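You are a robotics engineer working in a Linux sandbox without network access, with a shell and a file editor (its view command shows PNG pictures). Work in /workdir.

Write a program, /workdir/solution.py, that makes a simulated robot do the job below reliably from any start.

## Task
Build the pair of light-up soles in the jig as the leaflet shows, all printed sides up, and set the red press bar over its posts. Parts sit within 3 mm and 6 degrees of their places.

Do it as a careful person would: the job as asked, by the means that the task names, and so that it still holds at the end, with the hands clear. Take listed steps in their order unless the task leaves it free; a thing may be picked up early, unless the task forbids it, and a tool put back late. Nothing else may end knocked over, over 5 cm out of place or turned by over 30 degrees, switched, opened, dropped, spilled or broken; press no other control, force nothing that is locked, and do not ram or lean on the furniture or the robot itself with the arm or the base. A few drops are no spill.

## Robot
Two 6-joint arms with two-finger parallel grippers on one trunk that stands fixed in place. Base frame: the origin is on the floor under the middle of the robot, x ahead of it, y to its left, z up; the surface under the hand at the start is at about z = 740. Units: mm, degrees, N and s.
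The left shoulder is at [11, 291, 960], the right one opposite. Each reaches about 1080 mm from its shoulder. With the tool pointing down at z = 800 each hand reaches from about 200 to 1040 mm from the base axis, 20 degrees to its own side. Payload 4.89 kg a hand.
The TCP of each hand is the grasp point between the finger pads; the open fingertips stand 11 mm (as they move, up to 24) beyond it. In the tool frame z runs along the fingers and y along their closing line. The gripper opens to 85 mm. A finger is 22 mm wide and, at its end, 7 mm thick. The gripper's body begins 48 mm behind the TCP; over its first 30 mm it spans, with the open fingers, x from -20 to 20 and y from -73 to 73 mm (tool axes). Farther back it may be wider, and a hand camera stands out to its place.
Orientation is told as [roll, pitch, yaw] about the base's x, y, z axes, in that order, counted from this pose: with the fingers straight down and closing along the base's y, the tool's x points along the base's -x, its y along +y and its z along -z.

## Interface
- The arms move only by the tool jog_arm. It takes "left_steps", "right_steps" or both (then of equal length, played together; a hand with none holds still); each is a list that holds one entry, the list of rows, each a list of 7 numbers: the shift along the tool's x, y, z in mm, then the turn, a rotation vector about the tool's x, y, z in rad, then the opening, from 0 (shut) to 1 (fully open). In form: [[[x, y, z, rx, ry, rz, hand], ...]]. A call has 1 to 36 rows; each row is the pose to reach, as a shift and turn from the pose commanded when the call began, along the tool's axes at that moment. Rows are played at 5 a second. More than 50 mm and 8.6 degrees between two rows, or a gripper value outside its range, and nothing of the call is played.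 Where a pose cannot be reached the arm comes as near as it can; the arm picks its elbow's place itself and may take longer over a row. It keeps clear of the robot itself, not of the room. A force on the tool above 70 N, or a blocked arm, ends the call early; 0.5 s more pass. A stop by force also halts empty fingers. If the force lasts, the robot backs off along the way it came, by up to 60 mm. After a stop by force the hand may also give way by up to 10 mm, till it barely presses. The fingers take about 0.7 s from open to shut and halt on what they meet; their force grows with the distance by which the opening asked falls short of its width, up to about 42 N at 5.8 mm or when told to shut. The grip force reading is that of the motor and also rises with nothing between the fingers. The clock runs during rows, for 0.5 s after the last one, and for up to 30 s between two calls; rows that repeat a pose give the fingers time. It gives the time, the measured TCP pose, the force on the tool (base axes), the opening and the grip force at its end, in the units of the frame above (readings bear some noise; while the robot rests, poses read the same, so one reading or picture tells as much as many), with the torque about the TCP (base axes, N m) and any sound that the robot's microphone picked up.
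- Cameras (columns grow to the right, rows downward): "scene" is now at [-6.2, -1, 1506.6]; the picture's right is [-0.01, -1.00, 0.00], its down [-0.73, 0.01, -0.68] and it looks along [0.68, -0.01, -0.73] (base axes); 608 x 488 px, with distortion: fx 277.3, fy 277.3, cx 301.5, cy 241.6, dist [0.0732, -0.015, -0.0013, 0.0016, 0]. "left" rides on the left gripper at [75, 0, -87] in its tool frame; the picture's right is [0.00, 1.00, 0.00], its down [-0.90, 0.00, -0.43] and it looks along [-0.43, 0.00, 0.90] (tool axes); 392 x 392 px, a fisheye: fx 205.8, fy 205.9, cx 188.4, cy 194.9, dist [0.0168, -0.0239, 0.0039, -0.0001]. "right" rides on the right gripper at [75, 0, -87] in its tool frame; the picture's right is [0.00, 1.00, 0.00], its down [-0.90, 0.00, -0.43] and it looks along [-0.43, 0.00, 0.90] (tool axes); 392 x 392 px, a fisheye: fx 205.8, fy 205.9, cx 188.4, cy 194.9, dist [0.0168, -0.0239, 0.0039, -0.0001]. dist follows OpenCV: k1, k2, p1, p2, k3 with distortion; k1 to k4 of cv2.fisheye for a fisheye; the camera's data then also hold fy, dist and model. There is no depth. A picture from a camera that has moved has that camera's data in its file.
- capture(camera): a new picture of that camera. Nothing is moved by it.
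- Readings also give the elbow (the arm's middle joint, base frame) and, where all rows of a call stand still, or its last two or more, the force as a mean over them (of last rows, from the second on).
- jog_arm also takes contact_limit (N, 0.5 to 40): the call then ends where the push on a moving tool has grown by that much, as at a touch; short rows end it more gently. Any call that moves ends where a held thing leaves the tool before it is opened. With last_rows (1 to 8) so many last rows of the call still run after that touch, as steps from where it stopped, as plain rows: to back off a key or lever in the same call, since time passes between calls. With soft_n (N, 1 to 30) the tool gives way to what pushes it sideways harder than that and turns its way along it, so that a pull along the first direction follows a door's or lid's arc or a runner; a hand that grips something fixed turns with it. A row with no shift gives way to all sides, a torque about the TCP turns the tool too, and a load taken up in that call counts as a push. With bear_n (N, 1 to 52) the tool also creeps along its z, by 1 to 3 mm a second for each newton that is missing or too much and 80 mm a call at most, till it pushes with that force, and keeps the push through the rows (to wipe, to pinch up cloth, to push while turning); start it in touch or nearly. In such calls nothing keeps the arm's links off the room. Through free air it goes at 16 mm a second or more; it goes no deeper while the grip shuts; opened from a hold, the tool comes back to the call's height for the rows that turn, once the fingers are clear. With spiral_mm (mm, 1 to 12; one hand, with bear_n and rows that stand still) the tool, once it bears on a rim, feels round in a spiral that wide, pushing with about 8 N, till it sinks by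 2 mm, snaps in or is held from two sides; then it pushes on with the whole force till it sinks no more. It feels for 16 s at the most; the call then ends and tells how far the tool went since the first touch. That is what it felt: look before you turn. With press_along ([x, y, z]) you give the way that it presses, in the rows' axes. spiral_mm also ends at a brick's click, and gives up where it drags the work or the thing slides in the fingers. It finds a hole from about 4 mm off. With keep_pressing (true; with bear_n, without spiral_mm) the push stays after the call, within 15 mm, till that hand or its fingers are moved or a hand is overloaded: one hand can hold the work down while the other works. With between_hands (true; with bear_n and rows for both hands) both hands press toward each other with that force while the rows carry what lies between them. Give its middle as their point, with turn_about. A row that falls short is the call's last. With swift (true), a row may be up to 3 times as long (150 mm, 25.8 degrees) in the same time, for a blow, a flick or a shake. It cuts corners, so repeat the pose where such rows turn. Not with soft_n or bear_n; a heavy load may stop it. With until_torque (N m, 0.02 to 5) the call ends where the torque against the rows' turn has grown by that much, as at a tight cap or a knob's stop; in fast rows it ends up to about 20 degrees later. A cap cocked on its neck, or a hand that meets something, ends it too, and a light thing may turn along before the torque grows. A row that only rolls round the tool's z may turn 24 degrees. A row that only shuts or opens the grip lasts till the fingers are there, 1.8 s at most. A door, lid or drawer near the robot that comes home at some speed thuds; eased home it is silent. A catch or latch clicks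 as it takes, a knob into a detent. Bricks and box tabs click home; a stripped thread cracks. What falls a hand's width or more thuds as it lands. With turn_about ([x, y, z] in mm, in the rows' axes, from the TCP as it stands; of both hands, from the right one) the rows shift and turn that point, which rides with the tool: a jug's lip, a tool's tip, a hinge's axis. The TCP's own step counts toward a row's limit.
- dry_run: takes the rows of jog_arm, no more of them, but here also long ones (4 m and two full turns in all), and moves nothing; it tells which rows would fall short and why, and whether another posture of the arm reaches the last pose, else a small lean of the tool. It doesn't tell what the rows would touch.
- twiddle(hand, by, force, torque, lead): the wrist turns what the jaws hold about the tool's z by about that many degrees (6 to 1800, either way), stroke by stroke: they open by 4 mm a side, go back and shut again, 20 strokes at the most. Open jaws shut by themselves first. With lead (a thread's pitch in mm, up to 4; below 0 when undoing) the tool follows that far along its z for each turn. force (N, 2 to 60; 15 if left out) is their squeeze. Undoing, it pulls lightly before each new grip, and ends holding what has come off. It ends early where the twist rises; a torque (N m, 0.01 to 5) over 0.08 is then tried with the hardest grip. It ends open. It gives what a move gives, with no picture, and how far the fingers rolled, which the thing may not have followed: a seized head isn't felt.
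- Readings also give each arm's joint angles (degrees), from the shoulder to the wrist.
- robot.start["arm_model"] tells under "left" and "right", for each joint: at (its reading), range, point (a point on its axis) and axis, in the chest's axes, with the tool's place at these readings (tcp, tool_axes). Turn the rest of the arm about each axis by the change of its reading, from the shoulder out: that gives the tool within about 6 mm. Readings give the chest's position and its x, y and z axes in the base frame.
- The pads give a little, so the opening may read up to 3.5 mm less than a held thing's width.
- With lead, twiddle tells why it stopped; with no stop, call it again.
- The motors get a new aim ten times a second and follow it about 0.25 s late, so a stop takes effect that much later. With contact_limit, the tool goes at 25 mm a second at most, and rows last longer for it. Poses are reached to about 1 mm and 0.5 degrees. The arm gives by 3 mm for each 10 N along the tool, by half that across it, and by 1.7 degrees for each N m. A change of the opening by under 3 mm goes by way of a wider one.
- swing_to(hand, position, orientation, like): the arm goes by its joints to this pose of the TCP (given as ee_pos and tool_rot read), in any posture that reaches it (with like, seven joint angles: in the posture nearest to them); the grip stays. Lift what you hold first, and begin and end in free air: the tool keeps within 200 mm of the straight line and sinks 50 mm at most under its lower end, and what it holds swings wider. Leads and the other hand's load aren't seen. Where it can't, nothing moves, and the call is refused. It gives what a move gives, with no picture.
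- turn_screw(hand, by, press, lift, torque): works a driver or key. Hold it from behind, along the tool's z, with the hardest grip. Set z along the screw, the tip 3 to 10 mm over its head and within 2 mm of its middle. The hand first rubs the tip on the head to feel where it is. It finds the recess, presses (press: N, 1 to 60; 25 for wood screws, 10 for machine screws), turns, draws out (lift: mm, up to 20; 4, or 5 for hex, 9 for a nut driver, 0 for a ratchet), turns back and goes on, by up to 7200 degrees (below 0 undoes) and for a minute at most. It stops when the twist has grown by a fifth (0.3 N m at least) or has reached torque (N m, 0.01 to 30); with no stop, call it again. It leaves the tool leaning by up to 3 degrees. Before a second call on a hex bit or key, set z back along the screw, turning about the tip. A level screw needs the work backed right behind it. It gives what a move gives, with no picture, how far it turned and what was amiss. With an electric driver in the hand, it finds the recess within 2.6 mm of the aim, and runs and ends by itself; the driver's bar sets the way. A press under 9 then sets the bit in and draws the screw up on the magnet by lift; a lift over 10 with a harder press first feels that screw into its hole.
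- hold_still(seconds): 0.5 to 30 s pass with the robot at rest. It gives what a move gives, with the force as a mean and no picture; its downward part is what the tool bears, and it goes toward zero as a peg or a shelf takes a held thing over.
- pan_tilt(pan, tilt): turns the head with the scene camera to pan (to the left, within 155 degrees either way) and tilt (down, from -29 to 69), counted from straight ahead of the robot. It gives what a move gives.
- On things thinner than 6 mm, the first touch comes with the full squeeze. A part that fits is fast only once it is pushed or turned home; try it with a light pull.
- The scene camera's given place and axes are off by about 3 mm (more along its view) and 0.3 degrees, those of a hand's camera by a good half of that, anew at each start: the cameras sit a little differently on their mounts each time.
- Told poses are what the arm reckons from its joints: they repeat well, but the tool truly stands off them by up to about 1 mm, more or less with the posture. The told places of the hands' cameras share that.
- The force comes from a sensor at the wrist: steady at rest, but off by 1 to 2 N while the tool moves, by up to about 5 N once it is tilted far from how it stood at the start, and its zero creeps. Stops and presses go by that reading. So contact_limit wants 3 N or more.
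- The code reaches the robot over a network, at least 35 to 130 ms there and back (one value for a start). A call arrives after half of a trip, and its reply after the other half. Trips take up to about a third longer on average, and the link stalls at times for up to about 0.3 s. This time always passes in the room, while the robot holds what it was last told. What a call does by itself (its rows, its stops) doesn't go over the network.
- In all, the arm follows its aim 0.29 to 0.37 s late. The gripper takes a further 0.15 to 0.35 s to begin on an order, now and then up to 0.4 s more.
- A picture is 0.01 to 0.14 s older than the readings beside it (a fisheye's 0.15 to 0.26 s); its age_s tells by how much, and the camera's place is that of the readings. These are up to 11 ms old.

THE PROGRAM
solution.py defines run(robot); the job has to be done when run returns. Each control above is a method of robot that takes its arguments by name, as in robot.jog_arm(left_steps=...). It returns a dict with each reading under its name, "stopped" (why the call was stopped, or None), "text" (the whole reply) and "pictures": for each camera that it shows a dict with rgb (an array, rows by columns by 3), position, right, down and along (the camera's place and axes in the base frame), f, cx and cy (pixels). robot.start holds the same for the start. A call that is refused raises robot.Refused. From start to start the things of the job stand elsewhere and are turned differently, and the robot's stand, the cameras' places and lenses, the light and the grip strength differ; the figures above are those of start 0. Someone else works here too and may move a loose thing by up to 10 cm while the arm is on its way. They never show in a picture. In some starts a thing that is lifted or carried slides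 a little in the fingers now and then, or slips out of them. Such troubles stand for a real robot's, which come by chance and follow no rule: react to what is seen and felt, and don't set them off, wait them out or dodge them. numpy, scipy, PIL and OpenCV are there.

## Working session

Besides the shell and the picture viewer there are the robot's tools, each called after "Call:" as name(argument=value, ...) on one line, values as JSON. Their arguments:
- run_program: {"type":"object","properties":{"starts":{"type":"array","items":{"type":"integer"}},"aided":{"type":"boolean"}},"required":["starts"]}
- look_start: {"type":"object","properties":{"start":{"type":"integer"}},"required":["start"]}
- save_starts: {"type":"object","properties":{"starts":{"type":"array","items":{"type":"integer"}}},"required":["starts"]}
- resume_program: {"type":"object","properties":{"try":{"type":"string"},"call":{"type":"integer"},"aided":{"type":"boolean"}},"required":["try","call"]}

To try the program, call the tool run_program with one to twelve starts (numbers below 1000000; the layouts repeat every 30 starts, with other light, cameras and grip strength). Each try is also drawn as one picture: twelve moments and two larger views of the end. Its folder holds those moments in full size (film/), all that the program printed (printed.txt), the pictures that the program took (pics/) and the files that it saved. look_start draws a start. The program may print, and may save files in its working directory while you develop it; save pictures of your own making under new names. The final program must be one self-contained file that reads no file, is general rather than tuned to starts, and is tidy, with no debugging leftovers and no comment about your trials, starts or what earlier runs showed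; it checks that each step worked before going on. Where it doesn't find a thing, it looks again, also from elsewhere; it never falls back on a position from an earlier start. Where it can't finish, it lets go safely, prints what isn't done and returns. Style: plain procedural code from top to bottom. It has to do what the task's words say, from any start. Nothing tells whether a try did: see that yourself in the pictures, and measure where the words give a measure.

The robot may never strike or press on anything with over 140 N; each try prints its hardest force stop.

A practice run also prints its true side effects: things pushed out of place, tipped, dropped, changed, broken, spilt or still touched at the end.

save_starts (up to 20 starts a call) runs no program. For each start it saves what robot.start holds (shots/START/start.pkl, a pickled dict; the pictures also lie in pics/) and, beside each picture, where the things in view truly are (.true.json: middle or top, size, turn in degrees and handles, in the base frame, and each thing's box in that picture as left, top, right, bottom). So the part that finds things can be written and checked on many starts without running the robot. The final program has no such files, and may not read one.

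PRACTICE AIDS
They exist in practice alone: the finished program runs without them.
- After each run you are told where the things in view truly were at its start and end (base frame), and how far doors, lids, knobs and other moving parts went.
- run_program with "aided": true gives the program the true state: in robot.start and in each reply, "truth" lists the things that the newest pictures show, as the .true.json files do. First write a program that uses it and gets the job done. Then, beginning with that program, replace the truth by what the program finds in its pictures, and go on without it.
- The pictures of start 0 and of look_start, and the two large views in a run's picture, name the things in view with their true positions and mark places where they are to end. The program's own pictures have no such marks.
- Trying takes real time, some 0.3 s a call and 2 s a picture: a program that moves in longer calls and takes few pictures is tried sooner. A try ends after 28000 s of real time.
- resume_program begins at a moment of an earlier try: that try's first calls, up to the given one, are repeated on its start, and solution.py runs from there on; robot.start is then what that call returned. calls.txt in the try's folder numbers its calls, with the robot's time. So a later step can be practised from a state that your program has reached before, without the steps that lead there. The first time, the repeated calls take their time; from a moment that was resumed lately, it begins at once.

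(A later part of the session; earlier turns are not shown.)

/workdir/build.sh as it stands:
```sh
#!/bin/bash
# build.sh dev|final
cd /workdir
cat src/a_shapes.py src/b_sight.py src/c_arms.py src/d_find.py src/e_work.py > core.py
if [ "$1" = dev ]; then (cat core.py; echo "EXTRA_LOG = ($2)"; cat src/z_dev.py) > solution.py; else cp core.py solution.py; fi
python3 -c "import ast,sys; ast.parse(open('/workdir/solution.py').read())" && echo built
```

```bash
cd /workdir; cat src/e_work.py src/z_dev.py
```

```text
# ---------------------------------------------------------------- grasping

# Where the fingers take a part: how far along it, its width there, the tips' height over its underside.
GRIP = {'outsole': (-28.0, 58.0, 9.0), 'light module': (0.0, 21.8, 5.5), 'arch support': (0.0, 15.8, 5.5),
        'toe cushion': (0.0, 33.8, 5.5), 'midsole': (-28.0, 50.0, 3.5), 'insole': (-28.0, 50.0, 1.8),
        'press bar': (0.0, 28.0, 11.0)}
LOAD = {'outsole': 100.0, 'midsole': 95.0, 'insole': 95.0, 'press bar': 115.0}
FINGER_PLAY, SQUEEZE = 4.5, 7.0


def grip_in_part(kind, turn, width, lean=0.0):
    """The hand's pose in the part's frame. A leaning hand has the lowest corner of its pads near
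    the part's middle."""
    along, _, height = GRIP[kind]
    if not lean:
        return np.array([along, 0, height + tip_reach(width), turn, 0, 0])
    corner = within([along, 0, 0, turn], [2.5 * np.sign(lean), 0, 2.5, 0, lean])
    return within(corner, [11 * np.sign(lean) * -1, 0, tip_reach(width)])


def room_map(view, kind, side, pose):
    """A function that gives the distance of points from whatever lies on the table round a part."""
    grid = ground_grid(pose[:2] - 130, pose[:2] + 130, TABLE, 1.0)
    others = ((colour_layer(view, 'table') < 0.3) & (view['clear'] > 0)).astype(np.uint8)
    outline = footprint(kind, side, 1.5)[0]
    for piece in np.array_split(np.argsort(outline[:, 0]), 6 if kind in SOLES else 1):
        ends = np.abs(outline[:, 0] - outline[piece, 0].mean()) <= np.ptp(outline[piece, 0]) / 2 + 5
        cover(view, others, carry(pose, np.vstack([at_height(outline[ends], z) for z in (0, HEIGHT[kind])])))
    taken = cv2.morphologyEx(sample(others, project(view, grid), cv2.INTER_NEAREST), cv2.MORPH_OPEN,
                             np.ones((3, 3), np.uint8))
    room = cv2.distanceTransform(1 - taken, cv2.DIST_L2, 5) - cv2.distanceTransform(taken, cv2.DIST_L2, 5)
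    return lambda points: sample(room, (points[None, :, :2] - grid[0, 0, :2])[..., ::-1])[0]


def hits_post(rig, hand, pose, opening):
    """Whether the gripper at this pose would meet one of the jig's posts."""
    posts = carry(relative(pose, rig['jig'][hand]),
                  [(POST_X, y, z) for y in (-POST_Y, POST_Y) for z in (POST_TOP, POST_TOP - 15, POST_TOP - 30)])
    x, y, z = np.abs(posts[:, 0]), np.abs(posts[:, 1]), posts[:, 2] + tip_reach(opening)
    fingers = (x < 19) & (y < opening / 2 + 15) & (z > 0)
    knuckles = (x < 24) & (y < opening / 2 + 15 + np.minimum(2.5 * (z - 35), 24)) & (z > 35)
    body = np.linalg.norm(posts[:, None] - HAND_BALLS[4:, :3], axis=2) < HAND_BALLS[4:, 3] + 8
    return bool(fingers.any() or knuckles.any() or body.any())


def seating_pose(rig, hand, kind, side, held):
    """The hand's pose that puts the held part into its seat, and the seat turned as the part then
    lies; None if the arm can't. `held` is the part's pose in the hand's frame."""
    place, options = seat(rig, hand, kind, side), []
    for turn in range(0, 360, SYMMETRY.get(kind, 360)):
        turned = place + [0, 0, 0, turn, 0, 0]
        pose = hand_for(turned, held)
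        if all(feasible(rig, hand, p, load=LOAD.get(kind, 0)) for p in (pose, lifted(pose, TRAVEL))):
            pose = unwound(rig, hand, pose)
            awkward = abs(wrap(pose[3] - place[3])) if kind != 'press bar' else abs(posture(rig, hand, pose)[1])
            options.append((awkward, pose, turned))
    return min(options, key=lambda option: option[0])[1:] if options else None


def hand_for(place, held):
    """The hand's pose that brings the held part to the place, with the fingertips level."""
    pose = numbers(frame(*place) @ np.linalg.inv(frame(*held)))
    pose[5] = 0.0
    return pose + np.r_[place[:3] - within(pose, held)[:3], 0, 0, 0]


def plan_grasp(rig, kind, side, pose, room=None, hands=tuple(SIDES)):
    """The best way to take a part that belongs on this side. A direct grasp can put it into its
    seat; after any other it has to be set down where it is easier to take."""
    level = np.r_[pose[:4], 0, 0]
    outline = footprint(kind, side)[0]
    plans = []
    for hand, turn in itertools.product(hands, range(0, 360, 15 if kind in INSERTS else 180)):
        square = kind == 'toe cushion' or turn % 180 == 0
        width = GRIP[kind][1] if square else np.ptp(outline @ frame(0, 0, 0, turn)[:2, 1])
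        opening = width + 2 * FINGER_PLAY
        for lean in (0, 10, -10, 18, -18, 26, 34, 42) if kind in INSERTS else (0,):
            grip = grip_in_part(kind, turn, width, lean)
            goal = unwound(rig, hand, within(level, grip))
            if not all(feasible(rig, hand, p, FULL_STRETCH - 3 if lean else EASY_STRETCH, LOAD.get(kind, 0))
                       for p in (goal, lifted(goal, TRAVEL))) or hits_post(rig, hand, goal, opening):
                continue
            direct = square and not lean and seating_pose(rig, hand, kind, side, relative(grip, np.zeros(6))) is not None
            length, wrist = posture(rig, hand, goal)
            cost = (0 if direct else 30) + abs(lean) / 4 + abs(wrist) / 60 + length / 100 + max(0, length - 770) / 10
            cost += 0 if square else 3 + abs(wrap(turn, 90)) / 4
            if room is not None:
                tips = [(x, s * y, -tip_reach(width)) for x in (-11, -4, 4, 11) for s in (1, -1)
                        for y in (opening / 2, opening / 2 + 7)]
                space = room(carry(goal, tips)).min()
                cost += 2 * np.clip(6 - space, 0, 6) + 12 * np.clip(0.5 - space, 0, 4)
            cost += 25 * sum(np.linalg.norm(failed[:2] - goal[:2]) < 12 and abs(wrap(failed[3] - goal[3], 180)) < 20
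                             for failed in rig['failed_grasps'])
            plans.append(dict(hand=hand, grip=grip, width=width, direct=direct, cost=cost))
            break
    return min(plans, key=lambda plan: plan['cost']) if plans else None


def is_holding(rig, hand, width):
    return width - 4.5 < gap(rig, hand) < width + 2.0


def grasp(rig, kind, side, pose, plan, top_view):
    """Take the part. Gives its pose in the hand's frame, or None with the hand empty and up."""
    hand, width = plan['hand'], plan['width']
    goal = within(np.r_[pose[:4], 0, 0], plan['grip'])
    hover = max(TABLE + 34, pose[2] + HEIGHT[kind] + 10) - pose[2] - GRIP[kind][2]
    if not travel(rig, hand, lifted(goal, goal[2] + hover), opening=width + 2 * FINGER_PLAY, rest=3):
        rig['failed_grasps'].append(goal)
        return None
    view, model = look(rig, hand), edge_model(kind, side)
    pose, quality = fit([top_view, view], model, pose, (3, 3, 4, 3, 2, 2), reaches=(5, 3, 2, 1.5))
    if fit([view], model, pose, np.full(6, 0.2), reaches=(1.5,))[1] < LEAST_QUALITY - 0.1:
        return None
    if kind == 'toe cushion':
        pose[3] = goal[3] - plan['grip'][3]
    goal = unwound(rig, hand, within(np.r_[pose[:4], 0, 0], plan['grip']))
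    goal[2] += within(pose, [GRIP[kind][0], 0, 0])[2] - pose[2]
    move(rig, hand, lifted(goal, goal[2] + hover - 3), step=3.0)
    touch_down(rig, hand, goal, step=3.0)
    if tcp(rig, hand)[2] < goal[2] + 1.5:
        move(rig, hand, opening=width - SQUEEZE, rest=5)
        if is_holding(rig, hand, width):
            held = relative(tcp(rig, hand), pose)
            if move(rig, hand, lifted(rig['aim'][hand], goal[2] + 15), step=5.0) and is_holding(rig, hand, width):
                return held
        set_opening(rig, hand, width + 2 * FINGER_PLAY)
    rig['failed_grasps'].append(goal)
    move(rig, hand, lifted(rig['aim'][hand], TRAVEL))
    return None


def measure_held(rig, hand, kind, side, held):
    """Look at the part in the fingers. Gives its pose in the hand's frame (None if it isn't seen
    there) and the view. It may have slid along the pads or swung between them."""
    view, model, now = look(rig, hand), edge_model(kind, side), tcp(rig, hand)
    in_hand = dict(view, camera=np.linalg.inv(frame(*now)) @ view['camera'])
    spin = 0.01 if kind == 'toe cushion' else 3.0
    sat, sat_quality = fit([in_hand], model, held, (1.0, 2.0, 0.25, spin, 0.4, 0.4), reaches=(4, 2.5, 1.5, 1.5))
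    slid, slid_quality = fit([in_hand], model, held, (5, 2.0, 3, spin, 6, 1.5), reaches=(12, 8, 5, 2.5, 1.5, 1.5))
    if max(sat_quality, slid_quality) < LEAST_QUALITY - 0.1:
        return None, view
    return (slid if slid_quality > sat_quality + 0.1 else sat), view


# ---------------------------------------------------------------- seating

# How far over its seat a part first meets the edge of its recess, or the bar its posts.
ENTRY = {'outsole': 5.0, 'light module': 5.0, 'arch support': 5.0, 'toe cushion': 5.0, 'midsole': 10.0,
         'insole': 3.0, 'press bar': 20.5}


def measure_outsole(rig, hand, side, view):
    """Note how the outsole lies in its cavity, which leaves it some play."""
    filled = [kind for kind in INSERTS if (kind, side) in rig['done']]
    guess = within(rig['jig'][hand], rig['outsoles'].get(side, seat_in_jig(rig, 'outsole', side)))
    pose, quality = fit([view], edge_model('outsole', side, filled), guess, (1, 1, 0.15, 1, 0.1, 0.1), reaches=(2.5, 1.5, 1.5))
    if quality > LEAST_QUALITY:
        found = relative(rig['jig'][hand], pose)
        rig['outsoles'][side] = np.r_[found[:2], CAVITY_FLOOR, found[3], 0, 0]


def wiggle(rig, hand, radius, turn, press):
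    """Press on lightly and feel round in a spiral, rocking about the vertical, and come back."""
    middle = rig['aim'][hand]
    start = lifted(middle, tcp(rig, hand)[2] - press)
    shares = np.r_[np.linspace(0.3, 1, 20), np.ones(8), 0.6, 0.3, 0]
    angles = np.arange(len(shares)) * 2 * np.pi / 7.5
    move(rig, hand, *(start + share * np.array([radius * np.cos(a), radius * np.sin(a), 0, turn * np.sin(0.6 * a), 0, 0])
                      for share, a in zip(shares, angles)))


def insert(rig, kind, side, hand, held):
    """Bring the held part into its seat. True once it is as deep as the fingers let it go."""
    load = LOAD.get(kind, 0)
    width = GRIP[kind][1]
    for height in (ENTRY[kind] + (13 if kind in INSERTS else 10), ENTRY[kind] + 3):
        seating = seating_pose(rig, hand, kind, side, held)
        if seating is None:
            return False
        goal = seating[0]
        if height > ENTRY[kind] + 3:
            arrived = travel(rig, hand, lifted(goal, goal[2] + height), load, rest=3)
        else:
            arrived = move(rig, hand, lifted(goal, goal[2] + height), step=3.0, rest=2, contact_limit=5.0)
            rig['aim'][hand] = tcp(rig, hand)
        if not is_holding(rig, hand, width):
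            return False
        held, view = measure_held(rig, hand, kind, side, held)
        if held is None:
            return False
        if kind in INSERTS:
            outline = footprint(kind, grow=2.0)[0]
            cover(view, view['clear'], carry(within(tcp(rig, hand), held),
                                             np.vstack([at_height(outline, z) for z in (0, HEIGHT[kind])])))
            measure_outsole(rig, hand, side, view)
    goal, place = seating_pose(rig, hand, kind, side, held)
    tips = -tip_reach(width) - within(held, [GRIP[kind][0], 0, 0])[2]
    lowest = goal[2] + (0 if kind == 'press bar' else max(0.0, ENTRY[kind] - tips))
    move(rig, hand, lifted(goal, goal[2] + ENTRY[kind] + 1.2), rest=1)
    slack = min(1.2, (goal[2] + ENTRY[kind] - lowest) / 2)
    for radius in (1.0, 1.8, 2.6, None):
        touch_down(rig, hand, lifted(goal, lowest - 2.0), step=1.5)
        if tcp(rig, hand)[2] < lowest + slack:
            return True
        if radius is None or not is_holding(rig, hand, width):
            return False
        wiggle(rig, hand, radius, radius * (0.4 if load else 1.2), 1.5)


def let_go(rig, hand, width):
    set_opening(rig, hand, width + 6)
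    move(rig, hand, lifted(rig['aim'][hand], rig['aim'][hand][2] + 20), step=7.0)


def check_seat(rig, hand, kind, side):
    """Look at a seat. Gives the part's pose in the seat's frame, or None if it isn't there."""
    place = seat(rig, hand, kind, side)
    view = look_down_on(rig, hand, place if kind == 'press bar' else seat(rig, hand, 'outsole', side),
                        TRAVEL + (60 if kind == 'press bar' else 0))
    spread = (2, 2, 0.5, 3, 1, 1) if kind in INSERTS else (2, 2, 3, 2, 2, 2)
    pose, quality = fit([view], edge_model(kind, side), place, spread, reaches=(4, 2.5, 1.5, 1.5))
    if quality < LEAST_QUALITY:
        return None
    offset = relative(place, pose)
    if kind not in ('insole', 'press bar'):
        measure_outsole(rig, hand, side, view)
    return offset


def free_place(rig, hand, kind, side, pose, held, lean):
    """A free place on the table where this hand can set the held part down and a hand can take it
    from for its seat. Gives the part's pose there."""
    view = rig['overview']
    grid = ground_grid(WORK_LOW, WORK_HIGH, TABLE, 5.0)
    blue = (sample(colour_layer(view, 'table'), project(view, grid)) > 0.4).astype(np.uint8)
    for other in rig['set_down']:
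        blue[np.linalg.norm(grid[..., :2] - other[:2], axis=-1) < other[2]] = 0
    room = cv2.distanceTransform(np.pad(blue, 1), cv2.DIST_L2, 5)[1:-1, 1:-1] * 5.0
    need = LOAD.get(kind, 35) + 25
    places = grid[::4, ::4][room[::4, ::4] > need]
    cost = np.linalg.norm(places[:, :2] - pose[:2], axis=1) + np.linalg.norm(places[:, :2] - rig['jig'][hand][:2], axis=1)
    for place in places[np.argsort(cost)][:200]:
        for yaw in ((pose[3],) if lean else ()) + (rig['jig'][hand][3], 60, -60):
            there = np.r_[place, yaw, 0, 0]
            goal = hand_for(there, held)
            if all(feasible(rig, hand, p, EASY_STRETCH - 10, LOAD.get(kind, 0), 25) for p in (goal, lifted(goal, TRAVEL))) \
                    and not hits_post(rig, hand, goal, FULL_OPENING):
                onward = plan_grasp(rig, kind, side, there)
                if onward is not None and onward['direct'] and onward['cost'] < 12:
                    return there
    return None


def set_down(rig, hand, kind, side, pose, held, width):
    """Put the held part down on a free place of the table, from where it is taken anew."""
    place = free_place(rig, hand, kind, side, pose, held, abs(rig['aim'][hand][4]) > 5)
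    if place is None:
        place = pose
    goal = hand_for(place, held)
    travel(rig, hand, lifted(goal, goal[2] + 30), LOAD.get(kind, 0))
    if is_holding(rig, hand, width):
        touch_down(rig, hand, lifted(rig['aim'][hand], goal[2] - 3), force=3.0, step=3.0)
    let_go(rig, hand, width + 4)
    rig['set_down'].append((*place[:2], LOAD.get(kind, 20) + 15))
    return place


# ---------------------------------------------------------------- the job


def open_sides(rig, kind):
    return [side for side in (['left'] if kind == 'press bar' else SIDES) if (kind, side) not in rig['done']]


def choose_side(rig, kind, pose):
    """The open seat that suits a part at this pose best, with an eye on the next part of its kind."""
    sides = open_sides(rig, kind)

    def cost(side, at):
        plan = plan_grasp(rig, kind, side, at)
        return plan['cost'] if plan else 100.0

    if len(sides) == 1:
        return sides[0]
    others = spots(rig, kind)[:1]
    return min(sides, key=lambda side: cost(side, pose) + sum(
        cost(rest, other) for other in others for rest in sides if rest != side))


def build_in(rig, kind, rough):
    """Try to bring the part near a rough pose into its seat. True if that went as planned."""
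    plan = plan_grasp(rig, kind, choose_side(rig, kind, rough), rough)
    hand = plan['hand'] if plan else min(SIDES, key=lambda h: np.linalg.norm(rig['shoulders'][h][:2] - rough[:2]))
    for _ in range(3):
        view = look_down_on(rig, hand, rough, TRAVEL + (50 if kind == 'press bar' else 0))
        found = identify(rig, view, kind, rough)
        if found is None:
            return False
        side, pose = found
        if kind not in SOLES:
            side = choose_side(rig, kind, pose)
        room = room_map(view, kind, side, pose) if pose[2] < TABLE + 5 else None
        plan = plan_grasp(rig, kind, side, pose, room)
        if plan is None or (kind, side) in rig['done']:
            return False
        if plan['hand'] == hand and np.linalg.norm(pose[:2] - rough[:2]) < 30:
            break
        hand, rough = plan['hand'], pose
    else:
        return False
    held = grasp(rig, kind, side, pose, plan, view)
    if held is None:
        spots(rig, kind).insert(0, pose)
        return True
    if not plan['direct']:
        spots(rig, kind).insert(0, set_down(rig, hand, kind, side, pose, held, plan['width']))
        return True
    inserted = insert(rig, kind, side, hand, held)
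    let_go(rig, hand, plan['width'])
    offset = check_seat(rig, hand, kind, side)
    if offset is not None:
        rig['done'].append((kind, side))
    return offset is not None


def do_step(rig, kind):
    """Bring every part of one kind into its seat."""
    for _ in range(8):
        if not open_sides(rig, kind):
            return True
        if not spots(rig, kind):
            survey(rig)
        if spots(rig, kind) and not build_in(rig, kind, spots(rig, kind).pop(0)):
            survey(rig)
    return not open_sides(rig, kind)


def run(robot):
    start = robot.start
    rig = dict(robot=robot, reading=start, aim={}, opening={hand: FULL_OPENING for hand in SIDES},
               mount={hand: np.zeros(6) for hand in SIDES}, jig={}, leaflet=None, head_shift=np.zeros(2),
               outsoles={}, done=[], failed_grasps=[],
               shoulders={hand: np.add(start['chest position'], start['arm_model'][hand]['point'][0])
                          for hand in SIDES})
    for hand in SIDES:
        rig['aim'][hand] = tcp(rig, hand)
    rough = find_fixtures(rig)
    if rough is None or not all(any(calibrate(rig, hand, rough) for _ in range(3)) for hand in ('left', 'right')):
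        print('Not done: the jig was not found.')
        return
    rig['head_shift'] = rig['jig']['left'][:2] - rough[:2]
    rig['overview']['camera'][:2, 3] += rig['head_shift']
    if rig['leaflet'] is not None:
        rig['leaflet'][:2] += rig['head_shift']
    for kind in STEPS:
        if not do_step(rig, kind):
            print('Not done:', kind)
            break
    for hand in SIDES:
        park(rig, hand)


# ======================= development logging =======================
import pickle as _pk, time as _time
np.set_printoptions(precision=2, suppress=True, linewidth=220)
_D = dict(rig=None, n=0, fits=[])
def _t(): return f"[{_D['rig']['reading']['t']:.0f}s c{_D.get('calls',0)}]" if _D['rig'] else ''
def _f(v):
    if isinstance(v, np.ndarray): return '(' + ' '.join(f'{x:.2f}'.rstrip('0').rstrip('.') for x in v.ravel()[:12]) + ')'
    if isinstance(v, dict): return '' if ('image' in v or 'robot' in v) else '{' + ' '.join(f'{k}={_f(x)}' for k, x in v.items()) + '}'
    if isinstance(v, (tuple, list)): return '[' + ' '.join(_f(x) for x in v) + ']'
    if isinstance(v, float): return f'{v:.2f}'
    return '' if callable(v) else str(v)
def _wrap(name, pre=False, extra=None):
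    f = globals()[name]
    def g(*a, **k):
        if a and isinstance(a[0], dict) and 'robot' in a[0]: _D['rig'] = a[0]
        if pre: print(_t(), '>', name, _f(a), _f(k))
        r = f(*a, **k)
        print(_t(), ' ', name, '' if pre else _f([x for x in a if isinstance(x, str)]), '->', _f(r), extra(a, r) if extra else '')
        return r
    globals()[name] = g
_fit = fit
def fit(views, model, guess, spread, *a, **k):
    r = _fit(views, model, guess, spread, *a, **k)
    print('        fit', [v.get('n') for v in views], _f(r[0]), f'q={r[1]:.2f}')
    _D['fits'].append(([(v.get('n'), v['camera']) for v in views], model, np.array(guess), spread, k, r))
    return r
_mv = make_view
def make_view(picture, *a, **k):
    v = _mv(picture, *a, **k); _D['n'] += 1; v['n'] = _D['n']
    _pk.dump((picture, [np.copy(x) if isinstance(x, np.ndarray) else x for x in a], k), open(f"view{_D['n']}.pkl", 'wb'))
    return v
_move = move
def move(rig, hand, *poses, **k):
    _D['rig'] = rig
    ok = _move(rig, hand, *poses, **k); r = rig['reading']
    if not ok or 'contact_limit' in k or (not poses) or len(poses) > 8:
        print('      move', hand, 'ok' if ok else 'STOP', _f(tcp(rig, hand)), 'want', _f(poses[-1]) if poses else '', 'F', r[hand + '_contact_force'], 'T', r[hand + '_wrist_torque'], 'gap', gap(rig, hand),
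              (r['stopped'] or '')[:90] if 'as much as was asked' not in (r['stopped'] or '') else '', [l[:200] for l in r['text'].split('\n') if 'reach' in l or 'sound' in l or 'heard' in l] or '')
    elif any(w in r['text'] for w in ('sound', 'heard')): print('      SOUND', [l for l in r['text'].split('\n') if 'sound' in l or 'heard' in l])
    return ok
for _n in ('build_in', 'set_down', 'insert'): _wrap(_n, pre=True)
for _n in ('identify', 'grasp', 'measure_held', 'check_seat', 'find_fixtures', 'survey') + EXTRA_LOG: 
    if _n in globals(): _wrap(_n)
_wrap('calibrate', extra=lambda a, r: _f(a[0]['jig'].get(a[1])) + _f(a[0]['mount'][a[1]]) + _f(a[0]['leaflet']))
_grasp = grasp
def grasp(rig, kind, side, pose, plan, *a):
    print('      plan', _f(plan)); return _grasp(rig, kind, side, pose, plan, *a)
class _Counter:
    def __init__(s, r): s.r = r; s.start = r.start; s.Refused = r.Refused
    def __getattr__(s, n):
        f = getattr(s.r, n)
        def g(**k):
            _D['calls'] = _D.get('calls', 0) + 1
            return f(**k)
        return g
_run = run
def run(robot):
    try: _run(_Counter(robot))
    finally:
        _pk.dump(_D['fits'], open('fits.pkl', 'wb'))
        for i in range(12): print('.' * 200)
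        print('END', _t(), len(_D['rig']['done']), 'done; views', _D['n'], 'cpu', round(_time.process_time()))
```

```bash
cd /workdir; ./build.sh dev; nproc
```

```text
built
2
```

Call:
run_program(starts=[0])

```text
start 0: the program ran to its end; ended at 332 s after 183 calls; force stops 0; side effects: none; picture: runs/006_start0/film.png
truly, at the start (base frame, mm): left outsole middle [746.0, -147.0, 749.0], turned -100.0 degrees; light module middle [838.0, 73.0, 746.0], turned 161.0 degrees; arch support middle [765.0, -350.0, 746.0], turned -150.0 degrees; toe cushion middle [782.0, -6.0, 746.0], turned -85.0 degrees; left midsole middle [574.0, 403.0, 759.0], turned -109.0 degrees; left insole middle [639.0, -348.0, 758.0], turned -95.0 degrees; right outsole middle [767.0, 232.0, 749.0], turned -112.0 degrees; light module middle [769.0, 394.0, 746.0], turned -139.0 degrees; arch support middle [927.0, -232.0, 746.0], turned 124.0 degrees; toe cushion middle [942.0, -307.0, 746.0], turned -72.0 degrees; right midsole middle [644.0, -255.0, 759.0], turned -92.0 degrees; right insole middle [602.0, 492.0, 758.0], turned -106.0 degrees; press bar middle [699.0, -503.0, 752.0], turned -34.0 degrees; wooden rest middle [639.0, -301.0, 748.0], turned -93.0 degrees
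truly, at the end (base frame, mm): left outsole middle [665.0, 102.0, 757.0], turned -90.0 degrees; light module middle [612.0, 101.0, 758.0], turned 90.0 degrees; arch support middle [765.0, -350.0, 746.0], turned -150.0 degrees; toe cushion middle [782.0, -6.0, 746.0], turned -85.0 degrees; left midsole middle [574.0, 403.0, 759.0], turned -109.0 degrees; left insole middle [639.0, -348.0, 758.0], turned -95.0 degrees; right outsole middle [665.0, -3.0, 757.0], turned -90.0 degrees; light module middle [611.0, -3.0, 758.0], turned -90.0 degrees; arch support middle [927.0, -232.0, 746.0], turned 124.0 degrees; toe cushion middle [942.0, -307.0, 746.0], turned -72.0 degrees; right midsole middle [644.0, -255.0, 759.0], turned -92.0 degrees; right insole middle [602.0, 492.0, 758.0], turned -106.0 degrees; press bar middle [699.0, -503.0, 752.0], turned -34.0 degrees; wooden rest middle [585.0, 448.0, 748.0], turned -108.0 degrees; wooden rest middle [639.0, -301.0, 748.0], turned -93.0 degrees
81]   build_in  -> True 
Not done: arch support
........................................................................................................................................................................................................
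........................................................................................................................................................................................................
........................................................................................................................................................................................................
........................................................................................................................................................................................................
........................................................................................................................................................................................................
........................................................................................................................................................................................................
........................................................................................................................................................................................................
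........................................................................................................................................................................................................
........................................................................................................................................................................................................
........................................................................................................................................................................................................
........................................................................................................................................................................................................
........................................................................................................................................................................................................
END [332s c183] 4 done; views 45 cpu 18
```

```bash
cd /workdir; cut -c1-260 runs/006_start0/printed.txt | head -230
```

```text
[10s c7]   survey [] ->  
[10s c7]   find_fixtures [] -> (670.2 52.2 740 1 0 0) 
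        fit [4] (664.13 50.5 742.15 -0.04 0.05 0.05) q=0.90
      move left STOP (624.3 50.4 776.6 -0 0 0) want (624.23 50.43 771.77 -0.04 0 0) F [0.2, -0.1, 1.1] T [0.03, 0.04, 0.0] gap 4.4  
        fit [2, 3, 4] (664.17 50.06 739.83 -0.02 0.05 0.02 -0.26 -0.16 2.36 -0.03 -0.04 0.15) q=0.88
[30s c17]   calibrate [left] -> True (664.17 50.06 739.83 -0.02 0 0)(-0.26 -0.16 2.36 -0.03 -0.04 0.15)(897.08 54.08 740 0 0 0)
        fit [7] (663.19 47.29 739.86 -0.08 0.24 0.09) q=0.90
      move right STOP (624.1 47.6 777.3 -0 -0.1 0) want (623.63 47.18 771.77 -0.08 0 0) F [-0.3, 0.7, -0.4] T [-0.11, -0.04, 0.0] gap 5.6  
        fit [5, 6, 7] (665.56 49.88 740.53 -0.02 0.04 0.05 2.63 1.91 0.29 -0.07 0 -0.17) q=0.90
[54s c29]   calibrate [right] -> True (665.56 49.88 740.53 -0.02 0 0)(2.63 1.91 0.29 -0.07 0 -0.17)(897.08 54.08 740 0 0 0)
[54s c29] > build_in [ outsole (740.76 -146.24 740 -12 0 0)] {}
        fit [8] (747.18 -146.57 740.48 -9.98 -0.07 -0.02) q=0.90
        fit [8] (746.97 -147.72 740.36 -10.38 -0.03 -0.14) q=0.47
[58s c31]   identify [outsole] -> [left (747.18 -146.57 740.48 -9.98 -0.07 -0.02)] 
      plan {hand=right grip=(-28 0 27.8 0 0 0) width=58.00 direct=True cost=6.42}
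        fit [8, 9] (747.24 -146.69 740.52 -9.91 0.1 -0.28) q=0.84
        fit [9] (747.37 -146.81 740.42 -9.89 0.11 -0.26) q=0.80
      move right ok (719.6 -142.4 768.5 -9.8 0 0.1) want (719.66 -141.87 768.37 -9.91 0 0) F [-0.5, 0.1, 0.0] T [0.0, -0.08, 0.0] gap 66.8  
      move right ok (719.7 -142.2 769 -9.8 -0.1 0.1) want  F [-1.3, 0.2, 2.9] T [0.01, -0.1, 0.01] gap 58.8  
[67s c37]   grasp [outsole left] -> (27.85 0.21 -28.53 -0.11 0.2 -0.38) 
[67s c37] > insert [ outsole left right (27.85 0.21 -28.53 -0.11 0.2 -0.38)] {}
        fit [10] (27.96 -1.16 -28.56 -0.33 0.34 -0.41) q=0.79
        fit [10] (27.92 -1.12 -28.67 -0.28 0.49 -0.46) q=0.79
[70s c39]   measure_held [right outsole left] -> [(27.96 -1.16 -28.56 -0.33 0.34 -0.41) ] 
      move right ok (637.4 102.9 784.9 0 -0.1 0.1) want (637.44 103.39 784.93 0.3 -0.34 0) F [-0.8, 0.2, -1.0] T [-0.04, -0.1, 0.01] gap 58.8  
        fit [11] (28.04 -1.08 -28.79 -0.15 0.32 -0.45) q=0.81
        fit [11] (27.99 -1.12 -29.11 -0.17 0.6 -0.56) q=0.82
[72s c41]   measure_held [right outsole left] -> [(28.04 -1.08 -28.79 -0.15 0.32 -0.45) ] 
      move right STOP (637.2 103.8 780.6 0.5 -0.6 0.1) want (637.38 103.4 775.17 0.12 -0.32 0) F [-0.8, -0.6, -0.7] T [0.02, -0.12, -0.01] gap 58.8  
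      move right ok (637.9 103.4 778.7 0.6 -0.5 -0.2) want (637.2 103.8 779.1 0.5 -0.6 0.1) F [-1.3, -0.1, -1.6] T [0.03, -0.11, 0.02] gap 58.4  
      move right ok (637.9 103.4 776.9 0.2 -0.2 0) want (637.38 103.4 775.17 0.12 -0.32 0) F [-0.3, -0.7, 2.7] T [0.11, 0.17, 0.04] gap 58.4  
[83s c45]   insert  -> True 
      move right ok (637.8 103.5 775.1 0.2 -0.2 0) want  F [-1.0, 0.3, -0.4] T [-0.04, -0.15, 0.01] gap 64.4  
        fit [12] (666.07 102.34 748.67 -0.27 -0.1 -0.14) q=0.88
        fit [12] (666.09 102.37 748.58 -0.28 -0.01 -0) q=0.88
[88s c49]   check_seat [right outsole left] -> (0.49 -0.04 0.14 -0.25 -0.1 -0.14) 
[88s c49]   build_in  -> True 
[88s c49] > build_in [ outsole (761.76 234.76 740 -24 0 0)] {}
        fit [13] (766.19 233.87 739.98 -21.94 -0.05 0.11) q=0.42
        fit [13] (765.77 232.88 739.86 -22.36 -0.07 -0.01) q=0.84
[98s c53]   identify [outsole] -> [right (765.77 232.88 739.86 -22.36 -0.07 -0.01)] 
      plan {hand=left grip=(-28 0 27.8 0 0 0) width=58.00 direct=True cost=6.23}
        fit [13, 14] (765.82 232.82 739.8 -22.33 0.08 -0.07) q=0.83
        fit [14] (765.87 232.75 739.73 -22.34 0.13 -0.05) q=0.82
      move left ok (739.6 243.6 766.9 -22.3 0.1 -0.2) want (739.92 243.46 767.64 -22.33 0 0) F [0.2, 0.0, 0.5] T [0.0, 0.04, 0.01] gap 66.8  
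      move left ok (739.6 243.6 767.1 -22.2 0.1 -0.2) want  F [0.2, -0.1, 0.4] T [0.01, 0.0, 0.0] gap 58.8  
[107s c59]   grasp [outsole right] -> (28.4 0.02 -27.25 -0.13 -0.02 0.13) 
[107s c59] > insert [ outsole right left (28.4 0.02 -27.25 -0.13 -0.02 0.13)] {}
        fit [15] (28.67 0.56 -27.4 0.07 0.09 0.27) q=0.75
        fit [15] (28.57 0.38 -27.71 -0.15 0.42 0.39) q=0.75
[111s c61]   measure_held [left outsole right] -> [(28.67 0.56 -27.4 0.07 0.09 0.27) ] 
      move left ok (635.1 -2.5 782.7 -0.2 0.2 -0.1) want (635.44 -2.95 783.18 -0.09 -0.09 0) F [0.3, -0.1, 0.2] T [0.02, 0.07, 0.01] gap 58.8  
        fit [16] (28.66 0.42 -27.52 0.04 0.14 -0) q=0.74
        fit [16] (28.59 0.38 -27.72 0.17 0.4 -0.67) q=0.75
[112s c63]   measure_held [left outsole right] -> [(28.66 0.42 -27.52 0.04 0.14 -0) ] 
      move left STOP (635.5 -3.4 779.1 -0.2 -0.3 0) want (635.42 -2.83 773.28 -0.06 -0.14 0) F [0.3, 0.5, 1.0] T [0.01, 0.02, 0.01] gap 58.8  
      move left ok (635.1 -3.1 777.4 0.2 -0.3 0.3) want (635.5 -3.4 777.6 -0.2 -0.3 0) F [0.8, 0.3, 0.0] T [0.03, 0.0, -0.01] gap 58.4  
      move left STOP (635.3 -3 775.2 0.1 -0.1 0.2) want (635.42 -2.83 773.28 -0.06 -0.14 0) F [1.0, 0.1, 0.7] T [-0.01, 0.09, 0.0] gap 58.4  
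[124s c67]   insert  -> True 
      move left ok (635.2 -3 775.2 0.1 -0.1 0.2) want  F [0.1, -0.2, 0.4] T [0.01, 0.02, 0.01] gap 64.4  
        fit [17] (663.9 -2.44 747.91 0.31 -0.27 -0.07) q=0.85
        fit [17] (663.97 -2.42 747.86 0.31 -0.02 -0) q=0.85
[129s c71]   check_seat [left outsole right] -> (-0.25 -0 0.08 0.33 -0.27 -0.07) 
[129s c71]   build_in  -> True 
[129s c71] > build_in [ light module (829.66 74.66 740 75 0 0)] {}
        fit [18] (838.07 73.55 740.23 71.36 -0 -0.16) q=0.66
        fit [18] (836.99 74.05 739.45 124.86 -0.03 -0.1) q=0.25
        fit [18] (838.36 73.3 739.58 184.91 0.01 0.07) q=0.33
        fit [18] (837.43 72.13 739.86 205.47 0 0.03) q=0.20
[132s c73]   identify [light module] -> [left (838.07 73.55 740.23 71.36 -0 -0.16)] 
      plan {hand=left grip=(0 0 28.75 270 0 0) width=27.80 direct=False cost=40.49}
        fit [18, 19] (838.3 73.11 740.19 70.95 0.48 -3.15) q=0.78
        fit [19] (838.17 73.09 740.27 70.93 0.46 -3.16) q=0.85
      move left ok (837.7 73.4 769.3 -18.8 -0.2 -0.1) want (838.3 73.11 768.94 -19.05 0 0) F [0.2, 0.1, 0.6] T [-0.03, 0.04, 0.01] gap 36.8  
      move left ok (837.7 73.4 769.4 -19.3 -0.2 -0.1) want  F [0.4, -0.3, 0.7] T [0.03, 0.08, 0.01] gap 27.9  
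[142s c79]   grasp [light module left] -> (0.56 -0.02 -29.21 90.25 0.38 -2.96) 
[142s c79] > set_down [ left light module left (838.07 73.55 740.23 71.36 -0 -0.16) (0.56 -0.02 -29.21 90.25 0.38 -2.96) 27.80] {}
      move left STOP (510 79.1 769.9 -90 2.8 0.1) want (510.02 79.05 766.2 -90.27 2.96 0) F [0.5, -0.5, 1.0] T [0.04, 0.04, 0.0] gap 27.9  
      move left ok (510 79.1 769.9 -90 2.8 0.1) want  F [0.3, -0.4, 0.6] T [0.06, 0.04, 0.0] gap 37.6  
[152s c83]   set_down  -> (510 80 740 -0.02 0 0) 
[152s c83]   build_in  -> True 
[152s c83] > build_in [ light module (510 80 740 -0.02 0 0)] {}
        fit [20] (509.17 79.53 741.11 0.25 0 0) q=0.84
        fit [20] (508.02 78.57 739.94 49.08 0 0) q=0.22
        fit [20] (511.66 76.62 740.84 90.12 -0.02 -0.01) q=0.37
        fit [20] (510.71 77.91 739.31 133.99 0 0) q=0.21
[156s c85]   identify [light module] -> [left (509.17 79.53 741.11 0.25 0 0)] 
      plan {hand=left grip=(0 0 29.15 0 0 0) width=21.80 direct=True cost=4.90}
        fit [20, 21] (508.8 79.79 740.48 0.39 1.06 1.06) q=0.82
        fit [21] (508.74 79.83 740.49 0.4 1.04 1.06) q=0.84
      move left ok (508.5 79.8 769.8 0.2 0.1 0) want (508.8 79.79 769.62 0.39 0 0) F [0.1, 0.1, 0.8] T [-0.02, 0.01, 0.01] gap 31.2  
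      move left ok (508.5 79.8 769.9 0.2 0.1 0) want  F [0.2, 0.1, 0.6] T [-0.02, 0.04, 0.01] gap 21.6  
[166s c91]   grasp [light module left] -> (0.35 -0.01 -29.42 0.19 0.96 1.06) 
[166s c91] > insert [ light module left left (0.35 -0.01 -29.42 0.19 0.96 1.06)] {}
        fit [22] (0.26 0.12 -29.43 0.17 0.95 1.07) q=0.86
        fit [22] (1.51 -0.09 -31.26 0.48 -1.28 1.06) q=0.86
[168s c93]   measure_held [left light module left] -> [(0.26 0.12 -29.43 0.17 0.95 1.07) ] 
        fit [22] (664.84 102.61 747.81 -0.24 0.03 -0.01) q=0.79
      move left ok (609.7 102.2 789.4 -0.8 -1 -0.1) want (610.39 102.12 789.26 -0.39 -0.96 0) F [0.5, -0.4, 0.7] T [0.05, 0.08, 0.02] gap 21.6  
        fit [23] (0.42 0.11 -29.44 1 0.95 1.06) q=0.72
        fit [23] (0.7 -0.05 -30.01 0.09 0.4 1.07) q=0.75
[170s c95]   measure_held [left light module left] -> [(0.42 0.11 -29.44 1 0.95 1.06) ] 
        fit [23] (664.82 102.64 747.81 -0.29 -0 0) q=0.93
      move left STOP (610.8 101.7 786.7 -1.2 -1 0.3) want (610.2 102.23 779.26 -1.28 -0.97 0) F [0.1, -0.4, 1.0] T [0.03, -0.01, 0.0] gap 21.6  
      move left ok (610.3 102.1 785.7 -1.1 -0.6 0.4) want (610.8 101.7 785.2 -1.2 -1 0.3) F [-2.1, 0.2, 0.9] T [-0.01, 0.11, 0.04] gap 21.6  
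      move left STOP (610.1 102.1 785.2 -1.2 -0.7 0.4) want (610.2 102.23 779.26 -1.28 -0.97 0) F [-0.4, 0.0, 0.1] T [0.01, 0.02, 0.01] gap 21.6  
      move left ok (610.2 101.7 784 -1 -0.6 -0.1) want (610.1 102.1 783.7 -1.2 -0.7 0.4) F [-2.1, 1.5, 0.9] T [0.04, 0.1, 0.1] gap 21.6  
      move left STOP (610.1 101.8 783.9 -1.1 -0.7 -0.1) want (610.2 102.23 779.26 -1.28 -0.97 0) F [-0.4, 0.4, 0.9] T [0.02, 0.07, 0.07] gap 21.6  
      move left ok (609.9 101.8 782.2 -0.9 -0.8 -0.1) want (610.1 101.8 782.4 -1.1 -0.7 -0.1) F [-2.0, 0.4, 0.2] T [0.02, 0.1, 0.03] gap 21.6  
      move left STOP (609.8 101.9 782.1 -1 -1 -0.1) want (610.2 102.23 779.26 -1.28 -0.97 0) F [-0.8, 0.1, 0.3] T [0.02, 0.06, 0.05] gap 21.6  
[197s c103]   insert  -> True 
      move left ok (610.8 102 782.2 -1.2 -1.2 -0.1) want  F [0.3, -0.3, 0.7] T [0.05, -0.04, 0.0] gap 27.6  
        fit [24] (609.22 101.63 752.01 -0.02 0.15 0.05) q=0.71
        fit [24] (664.92 102.64 747.91 0.41 -0 0) q=0.77
[202s c107]   check_seat [left light module left] -> (-1.9 -0.69 0.18 0.28 0.15 0.05) 
[202s c107]   build_in  -> True 
[202s c107] > build_in [ light module (760.66 395.66 740 120 0 0)] {}
        fit [25] (768.19 394.6 741.12 131.65 0.01 -0) q=0.86
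        fit [25] (769.14 394.93 739.31 193.12 -0.01 -0) q=0.28
        fit [25] (768.5 394.62 739.91 245.16 0 -0) q=0.27
        fit [25] (768.25 396.58 739.93 264.07 0 -0) q=0.23
[205s c109]   identify [light module] -> [left (768.19 394.6 741.12 131.65 0.01 -0)] 
      plan {hand=left grip=(0 0 29.15 180 0 0) width=21.80 direct=True cost=6.94}
        fit [25, 26] (768.11 394.6 741.31 131.57 0.14 -0.09) q=0.85
        fit [26] (768.05 394.6 741.3 131.57 0.16 -0.1) q=0.86
      move left ok (770.2 393.5 771 -48.7 -0.5 0.2) want (768.11 394.6 770.45 -48.43 0 0) F [0.3, -0.1, 0.7] T [0.03, 0.04, 0.01] gap 30.4  
      move left ok (770.2 393.5 771 -48.7 -0.5 0.2) want  F [0.2, -0.2, 0.7] T [0.03, 0.04, 0.0] gap 22.0  
[215s c115]   grasp [light module right] -> (-2.47 -0.95 -29.67 -179.73 -0.36 0.11) 
[215s c115] > insert [ light module right left (-2.47 -0.95 -29.67 -179.73 -0.36 0.11)] {}
        fit [27] (-3.71 0.41 -29.88 -179.15 -0.47 0.14) q=0.81
        fit [27] (-1.53 -0.14 -32.36 -179.66 7.65 -0.36) q=0.86
[220s c117]   measure_held [left light module right] -> [(-3.71 0.41 -29.88 -179.15 -0.47 0.14) ] 
        fit [27] (663.85 -2.44 747.75 0.27 -0.01 -0.01) q=0.87
      move left ok (613.6 -2.2 789.9 -1 -0.6 -0.1) want (613.61 -2.54 789.74 -0.58 -0.47 0) F [-0.1, 0.0, 0.6] T [0.01, -0.02, 0.0] gap 21.6  
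        fit [28] (-3.39 0.2 -29.97 -179.49 -0.52 0.15) q=0.79
        fit [28] (-2.65 0.15 -30.9 -179.54 2.01 0.21) q=0.81
[222s c119]   measure_held [left light module right] -> [(-3.39 0.2 -29.97 -179.49 -0.52 0.15) ] 
        fit [28] (664.14 -2.38 747.72 0.17 -0.05 -0.01) q=0.88
      move left STOP (613.5 -2.1 787.6 -0.4 -0.6 -0.1) want (613.55 -2.16 779.83 -0.35 -0.52 0) F [0.2, -0.4, 0.8] T [0.04, 0.08, 0.01] gap 21.6  
      move left ok (613.6 -2.4 785.9 -0.2 -0.5 -0.1) want (613.5 -2.1 786.1 -0.4 -0.6 -0.1) F [0.1, 0.9, -0.2] T [0.1, 0.03, 0.02] gap 21.6  
      move left STOP (613.4 -2.1 782.8 -0.2 -0.4 -0.1) want (613.55 -2.16 779.83 -0.35 -0.52 0) F [0.4, -0.1, 0.9] T [0.05, 0.05, 0.02] gap 21.6  
[233s c123]   insert  -> True 
      move left ok (613.4 -2.2 782.8 -0.3 -0.4 0.3) want  F [0.1, -0.1, 0.5] T [0.02, 0.01, 0.0] gap 27.6  
        fit [29] (609.05 -2.56 751.94 0.73 0.19 0.04) q=0.63
        fit [29] (664.76 -2.95 747.89 0.29 -0.02 0) q=0.78
[238s c127]   check_seat [left light module right] -> (-1.39 -0.62 0.11 0.57 0.19 0.04) 
[238s c127]   build_in  -> True 
[238s c127] > build_in [ arch support (981.2 115.2 740 0 0 0)] {}
[242s c129]   identify [arch support] -> None 
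[242s c129]   build_in  -> False 
[247s c132]   survey [] ->  
[247s c132] > build_in [ arch support (765.2 -352.8 740 135 0 0)] {}
        fit [32] (765.89 -350.16 740.56 119.91 0.01 -0) q=0.72
[251s c134]   identify [arch support] -> [left (765.89 -350.16 740.56 119.91 0.01 -0)] 
      plan {hand=right grip=(0 0 29.29 180 0 0) width=15.80 direct=True cost=6.90}
        fit [32, 33] (765.61 -349.99 740.87 119.63 -1.63 0.38) q=0.78
        fit [33] (765.58 -350.05 740.83 119.61 -1.66 0.36) q=0.84
      move right ok (763.9 -350.1 772.2 -60 -0.4 -0.2) want (765.61 -349.99 770.15 -60.37 0 0) F [-0.5, 0.0, 0.2] T [0.02, -0.07, 0.0] gap 24.8  
[260s c139]   grasp [arch support left] -> None 
[260s c139]   build_in  -> True 
[260s c139] > build_in [ arch support (765.89 -350.16 740.56 119.91 0.01 -0)] {}
        fit [34] (766.11 -350.25 740.59 119.84 0 0) q=0.71
[263s c141]   identify [arch support] -> [left (766.11 -350.25 740.59 119.84 0 0)] 
      plan {hand=right grip=(0 0 29.29 180 0 0) width=15.80 direct=True cost=31.91}
        fit [34, 35] (765.84 -350.05 740.78 119.4 -1.69 0.43) q=0.80
        fit [35] (765.81 -350.08 740.75 119.35 -1.71 0.42) q=0.88
      move right ok (764.6 -350 772.4 -60.3 -0.3 -0.2) want (765.84 -350.05 770.06 -60.6 0 0) F [-0.1, 0.4, -0.1] T [-0.05, -0.02, 0.0] gap 25.2  
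[272s c146]   grasp [arch support left] -> None 
[272s c146]   build_in  -> True 
[272s c146] > build_in [ arch support (766.11 -350.25 740.59 119.84 0 0)] {}
        fit [36] (766.09 -350.27 740.46 119.9 0 -0) q=0.72
[275s c148]   identify [arch support] -> [left (766.09 -350.27 740.46 119.9 0 -0)] 
      plan {hand=right grip=(0 0 28.14 270 0 0) width=35.60 direct=False cost=39.58}
        fit [36, 37] (766.11 -350.02 740.73 119.79 -0.82 -0.61) q=0.82
        fit [37] (766.09 -349.97 740.73 119.79 -0.8 -0.61) q=0.93
      move right ok (764.8 -349.9 771.5 29.9 0 -0.3) want (766.11 -350.02 768.88 29.79 0 0) F [-0.3, 0.1, -0.4] T [-0.01, -0.06, 0.0] gap 45.2  
[283s c153]   grasp [arch support left] -> None 
[283s c153]   build_in  -> True 
[283s c153] > build_in [ arch support (766.09 -350.27 740.46 119.9 0 -0)] {}
        fit [38] (765.98 -350.28 740.74 119.71 0 0) q=0.71
[285s c155]   identify [arch support] -> [left (765.98 -350.28 740.74 119.71 0 0)] 
      plan {hand=right grip=(0 0 28.4 240 0 0) width=32.95 direct=False cost=46.57}
        fit [38, 39] (766.14 -350.22 740.61 119.49 0.1 -0.86) q=0.82
        fit [39] (766.16 -350.23 740.57 119.47 0.09 -0.87) q=0.93
      move right ok (764.6 -350 771.4 -0.2 -0.2 -0.3) want (766.14 -350.22 769.01 -0.51 0 0) F [0.4, 0.0, -1.2] T [0.01, 0.05, 0.01] gap 42.0  
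[293s c160]   grasp [arch support left] -> None 
[293s c160]   build_in  -> True 
[293s c160] > build_in [ arch support (765.98 -350.28 740.74 119.71 0 0)] {}
        fit [40] (766.08 -350.15 740.64 119.88 0 0) q=0.72
[296s c162]   identify [arch support] -> [left (766.08 -350.15 740.64 119.88 0 0)] 
      plan {hand=right grip=(0 0 28.89 210 0 0) width=25.70 direct=False cost=46.91}
        fit [40, 41] (765.94 -350.32 740.32 119.63 0.28 0.73) q=0.81
        fit [41] (765.95 -350.37 740.27 119.62 0.26 0.71) q=0.91
      move right ok (764.5 -350.2 771.4 -30.3 -0.3 -0.3) want (765.94 -350.32 769.2 -30.37 0 0) F [-0.2, 0.5, -1.0] T [-0.06, -0.02, 0.02] gap 34.8  
[304s c167]   grasp [arch support left] -> None 
[304s c167]   build_in  -> True 
[304s c167] > build_in [ arch support (766.08 -350.15 740.64 119.88 0 0)] {}
        fit [42] (765.92 -350.25 740.72 119.91 0.01 -0) q=0.72
[307s c169]   identify [arch support] -> [left (765.92 -350.25 740.72 119.91 0.01 -0)] 
      plan {hand=right grip=(0 0 28.4 300 0 0) width=32.95 direct=False cost=47.57}
        fit [42, 43] (766.05 -349.79 740.57 120.07 -1.52 -1.79) q=0.82
        fit [43] (766.04 -349.72 740.5 120.1 -1.51 -1.8) q=0.93
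      move right ok (764.6 -349.7 770.7 60.1 0.1 -0.3) want (766.05 -349.79 768.97 60.07 0 0) F [-0.1, 0.4, 0.2] T [-0.07, -0.01, 0.01] gap 42.0  
[316s c174]   grasp [arch support left] -> None 
[316s c174]   build_in  -> True 
[316s c174] > build_in [ arch support (765.92 -350.25 740.72 119.91 0.01 -0)] {}
        fit [44] (765.84 -350.05 740.79 120.01 0 0) q=0.72
[319s c176]   identify [arch support] -> [left (765.84 -350.05 740.79 120.01 0 0)] 
      plan {hand=right grip=(0 0 28.89 150 0 0) width=25.70 direct=False cost=47.90}
        fit [44, 45] (765.74 -350.14 740.83 120.18 -0.16 0.85) q=0.76
        fit [45] (765.76 -350.19 740.76 120.21 -0.18 0.86) q=0.82
      move right ok (764.4 -350.6 772.1 -90 -0.4 0.1) want (765.74 -350.14 769.72 -89.82 0 0) F [-0.5, 0.3, -0.2] T [-0.03, -0.09, 0.02] gap 34.8  
[328s c181]   grasp [arch support left] -> None 
[328s c181]   build_in  -> True 
Not done: arch support
........................................................................................................................................................................................................
........................................................................................................................................................................................................
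........................................................................................................................................................................................................
........................................................................................................................................................................................................
........................................................................................................................................................................................................
........................................................................................................................................................................................................
........................................................................................................................................................................................................
........................................................................................................................................................................................................
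........................................................................................................................................................................................................
........................................................................................................................................................................................................
........................................................................................................................................................................................................
........................................................................................................................................................................................................
END [332s c183] 4 done; views 45 cpu 18
```

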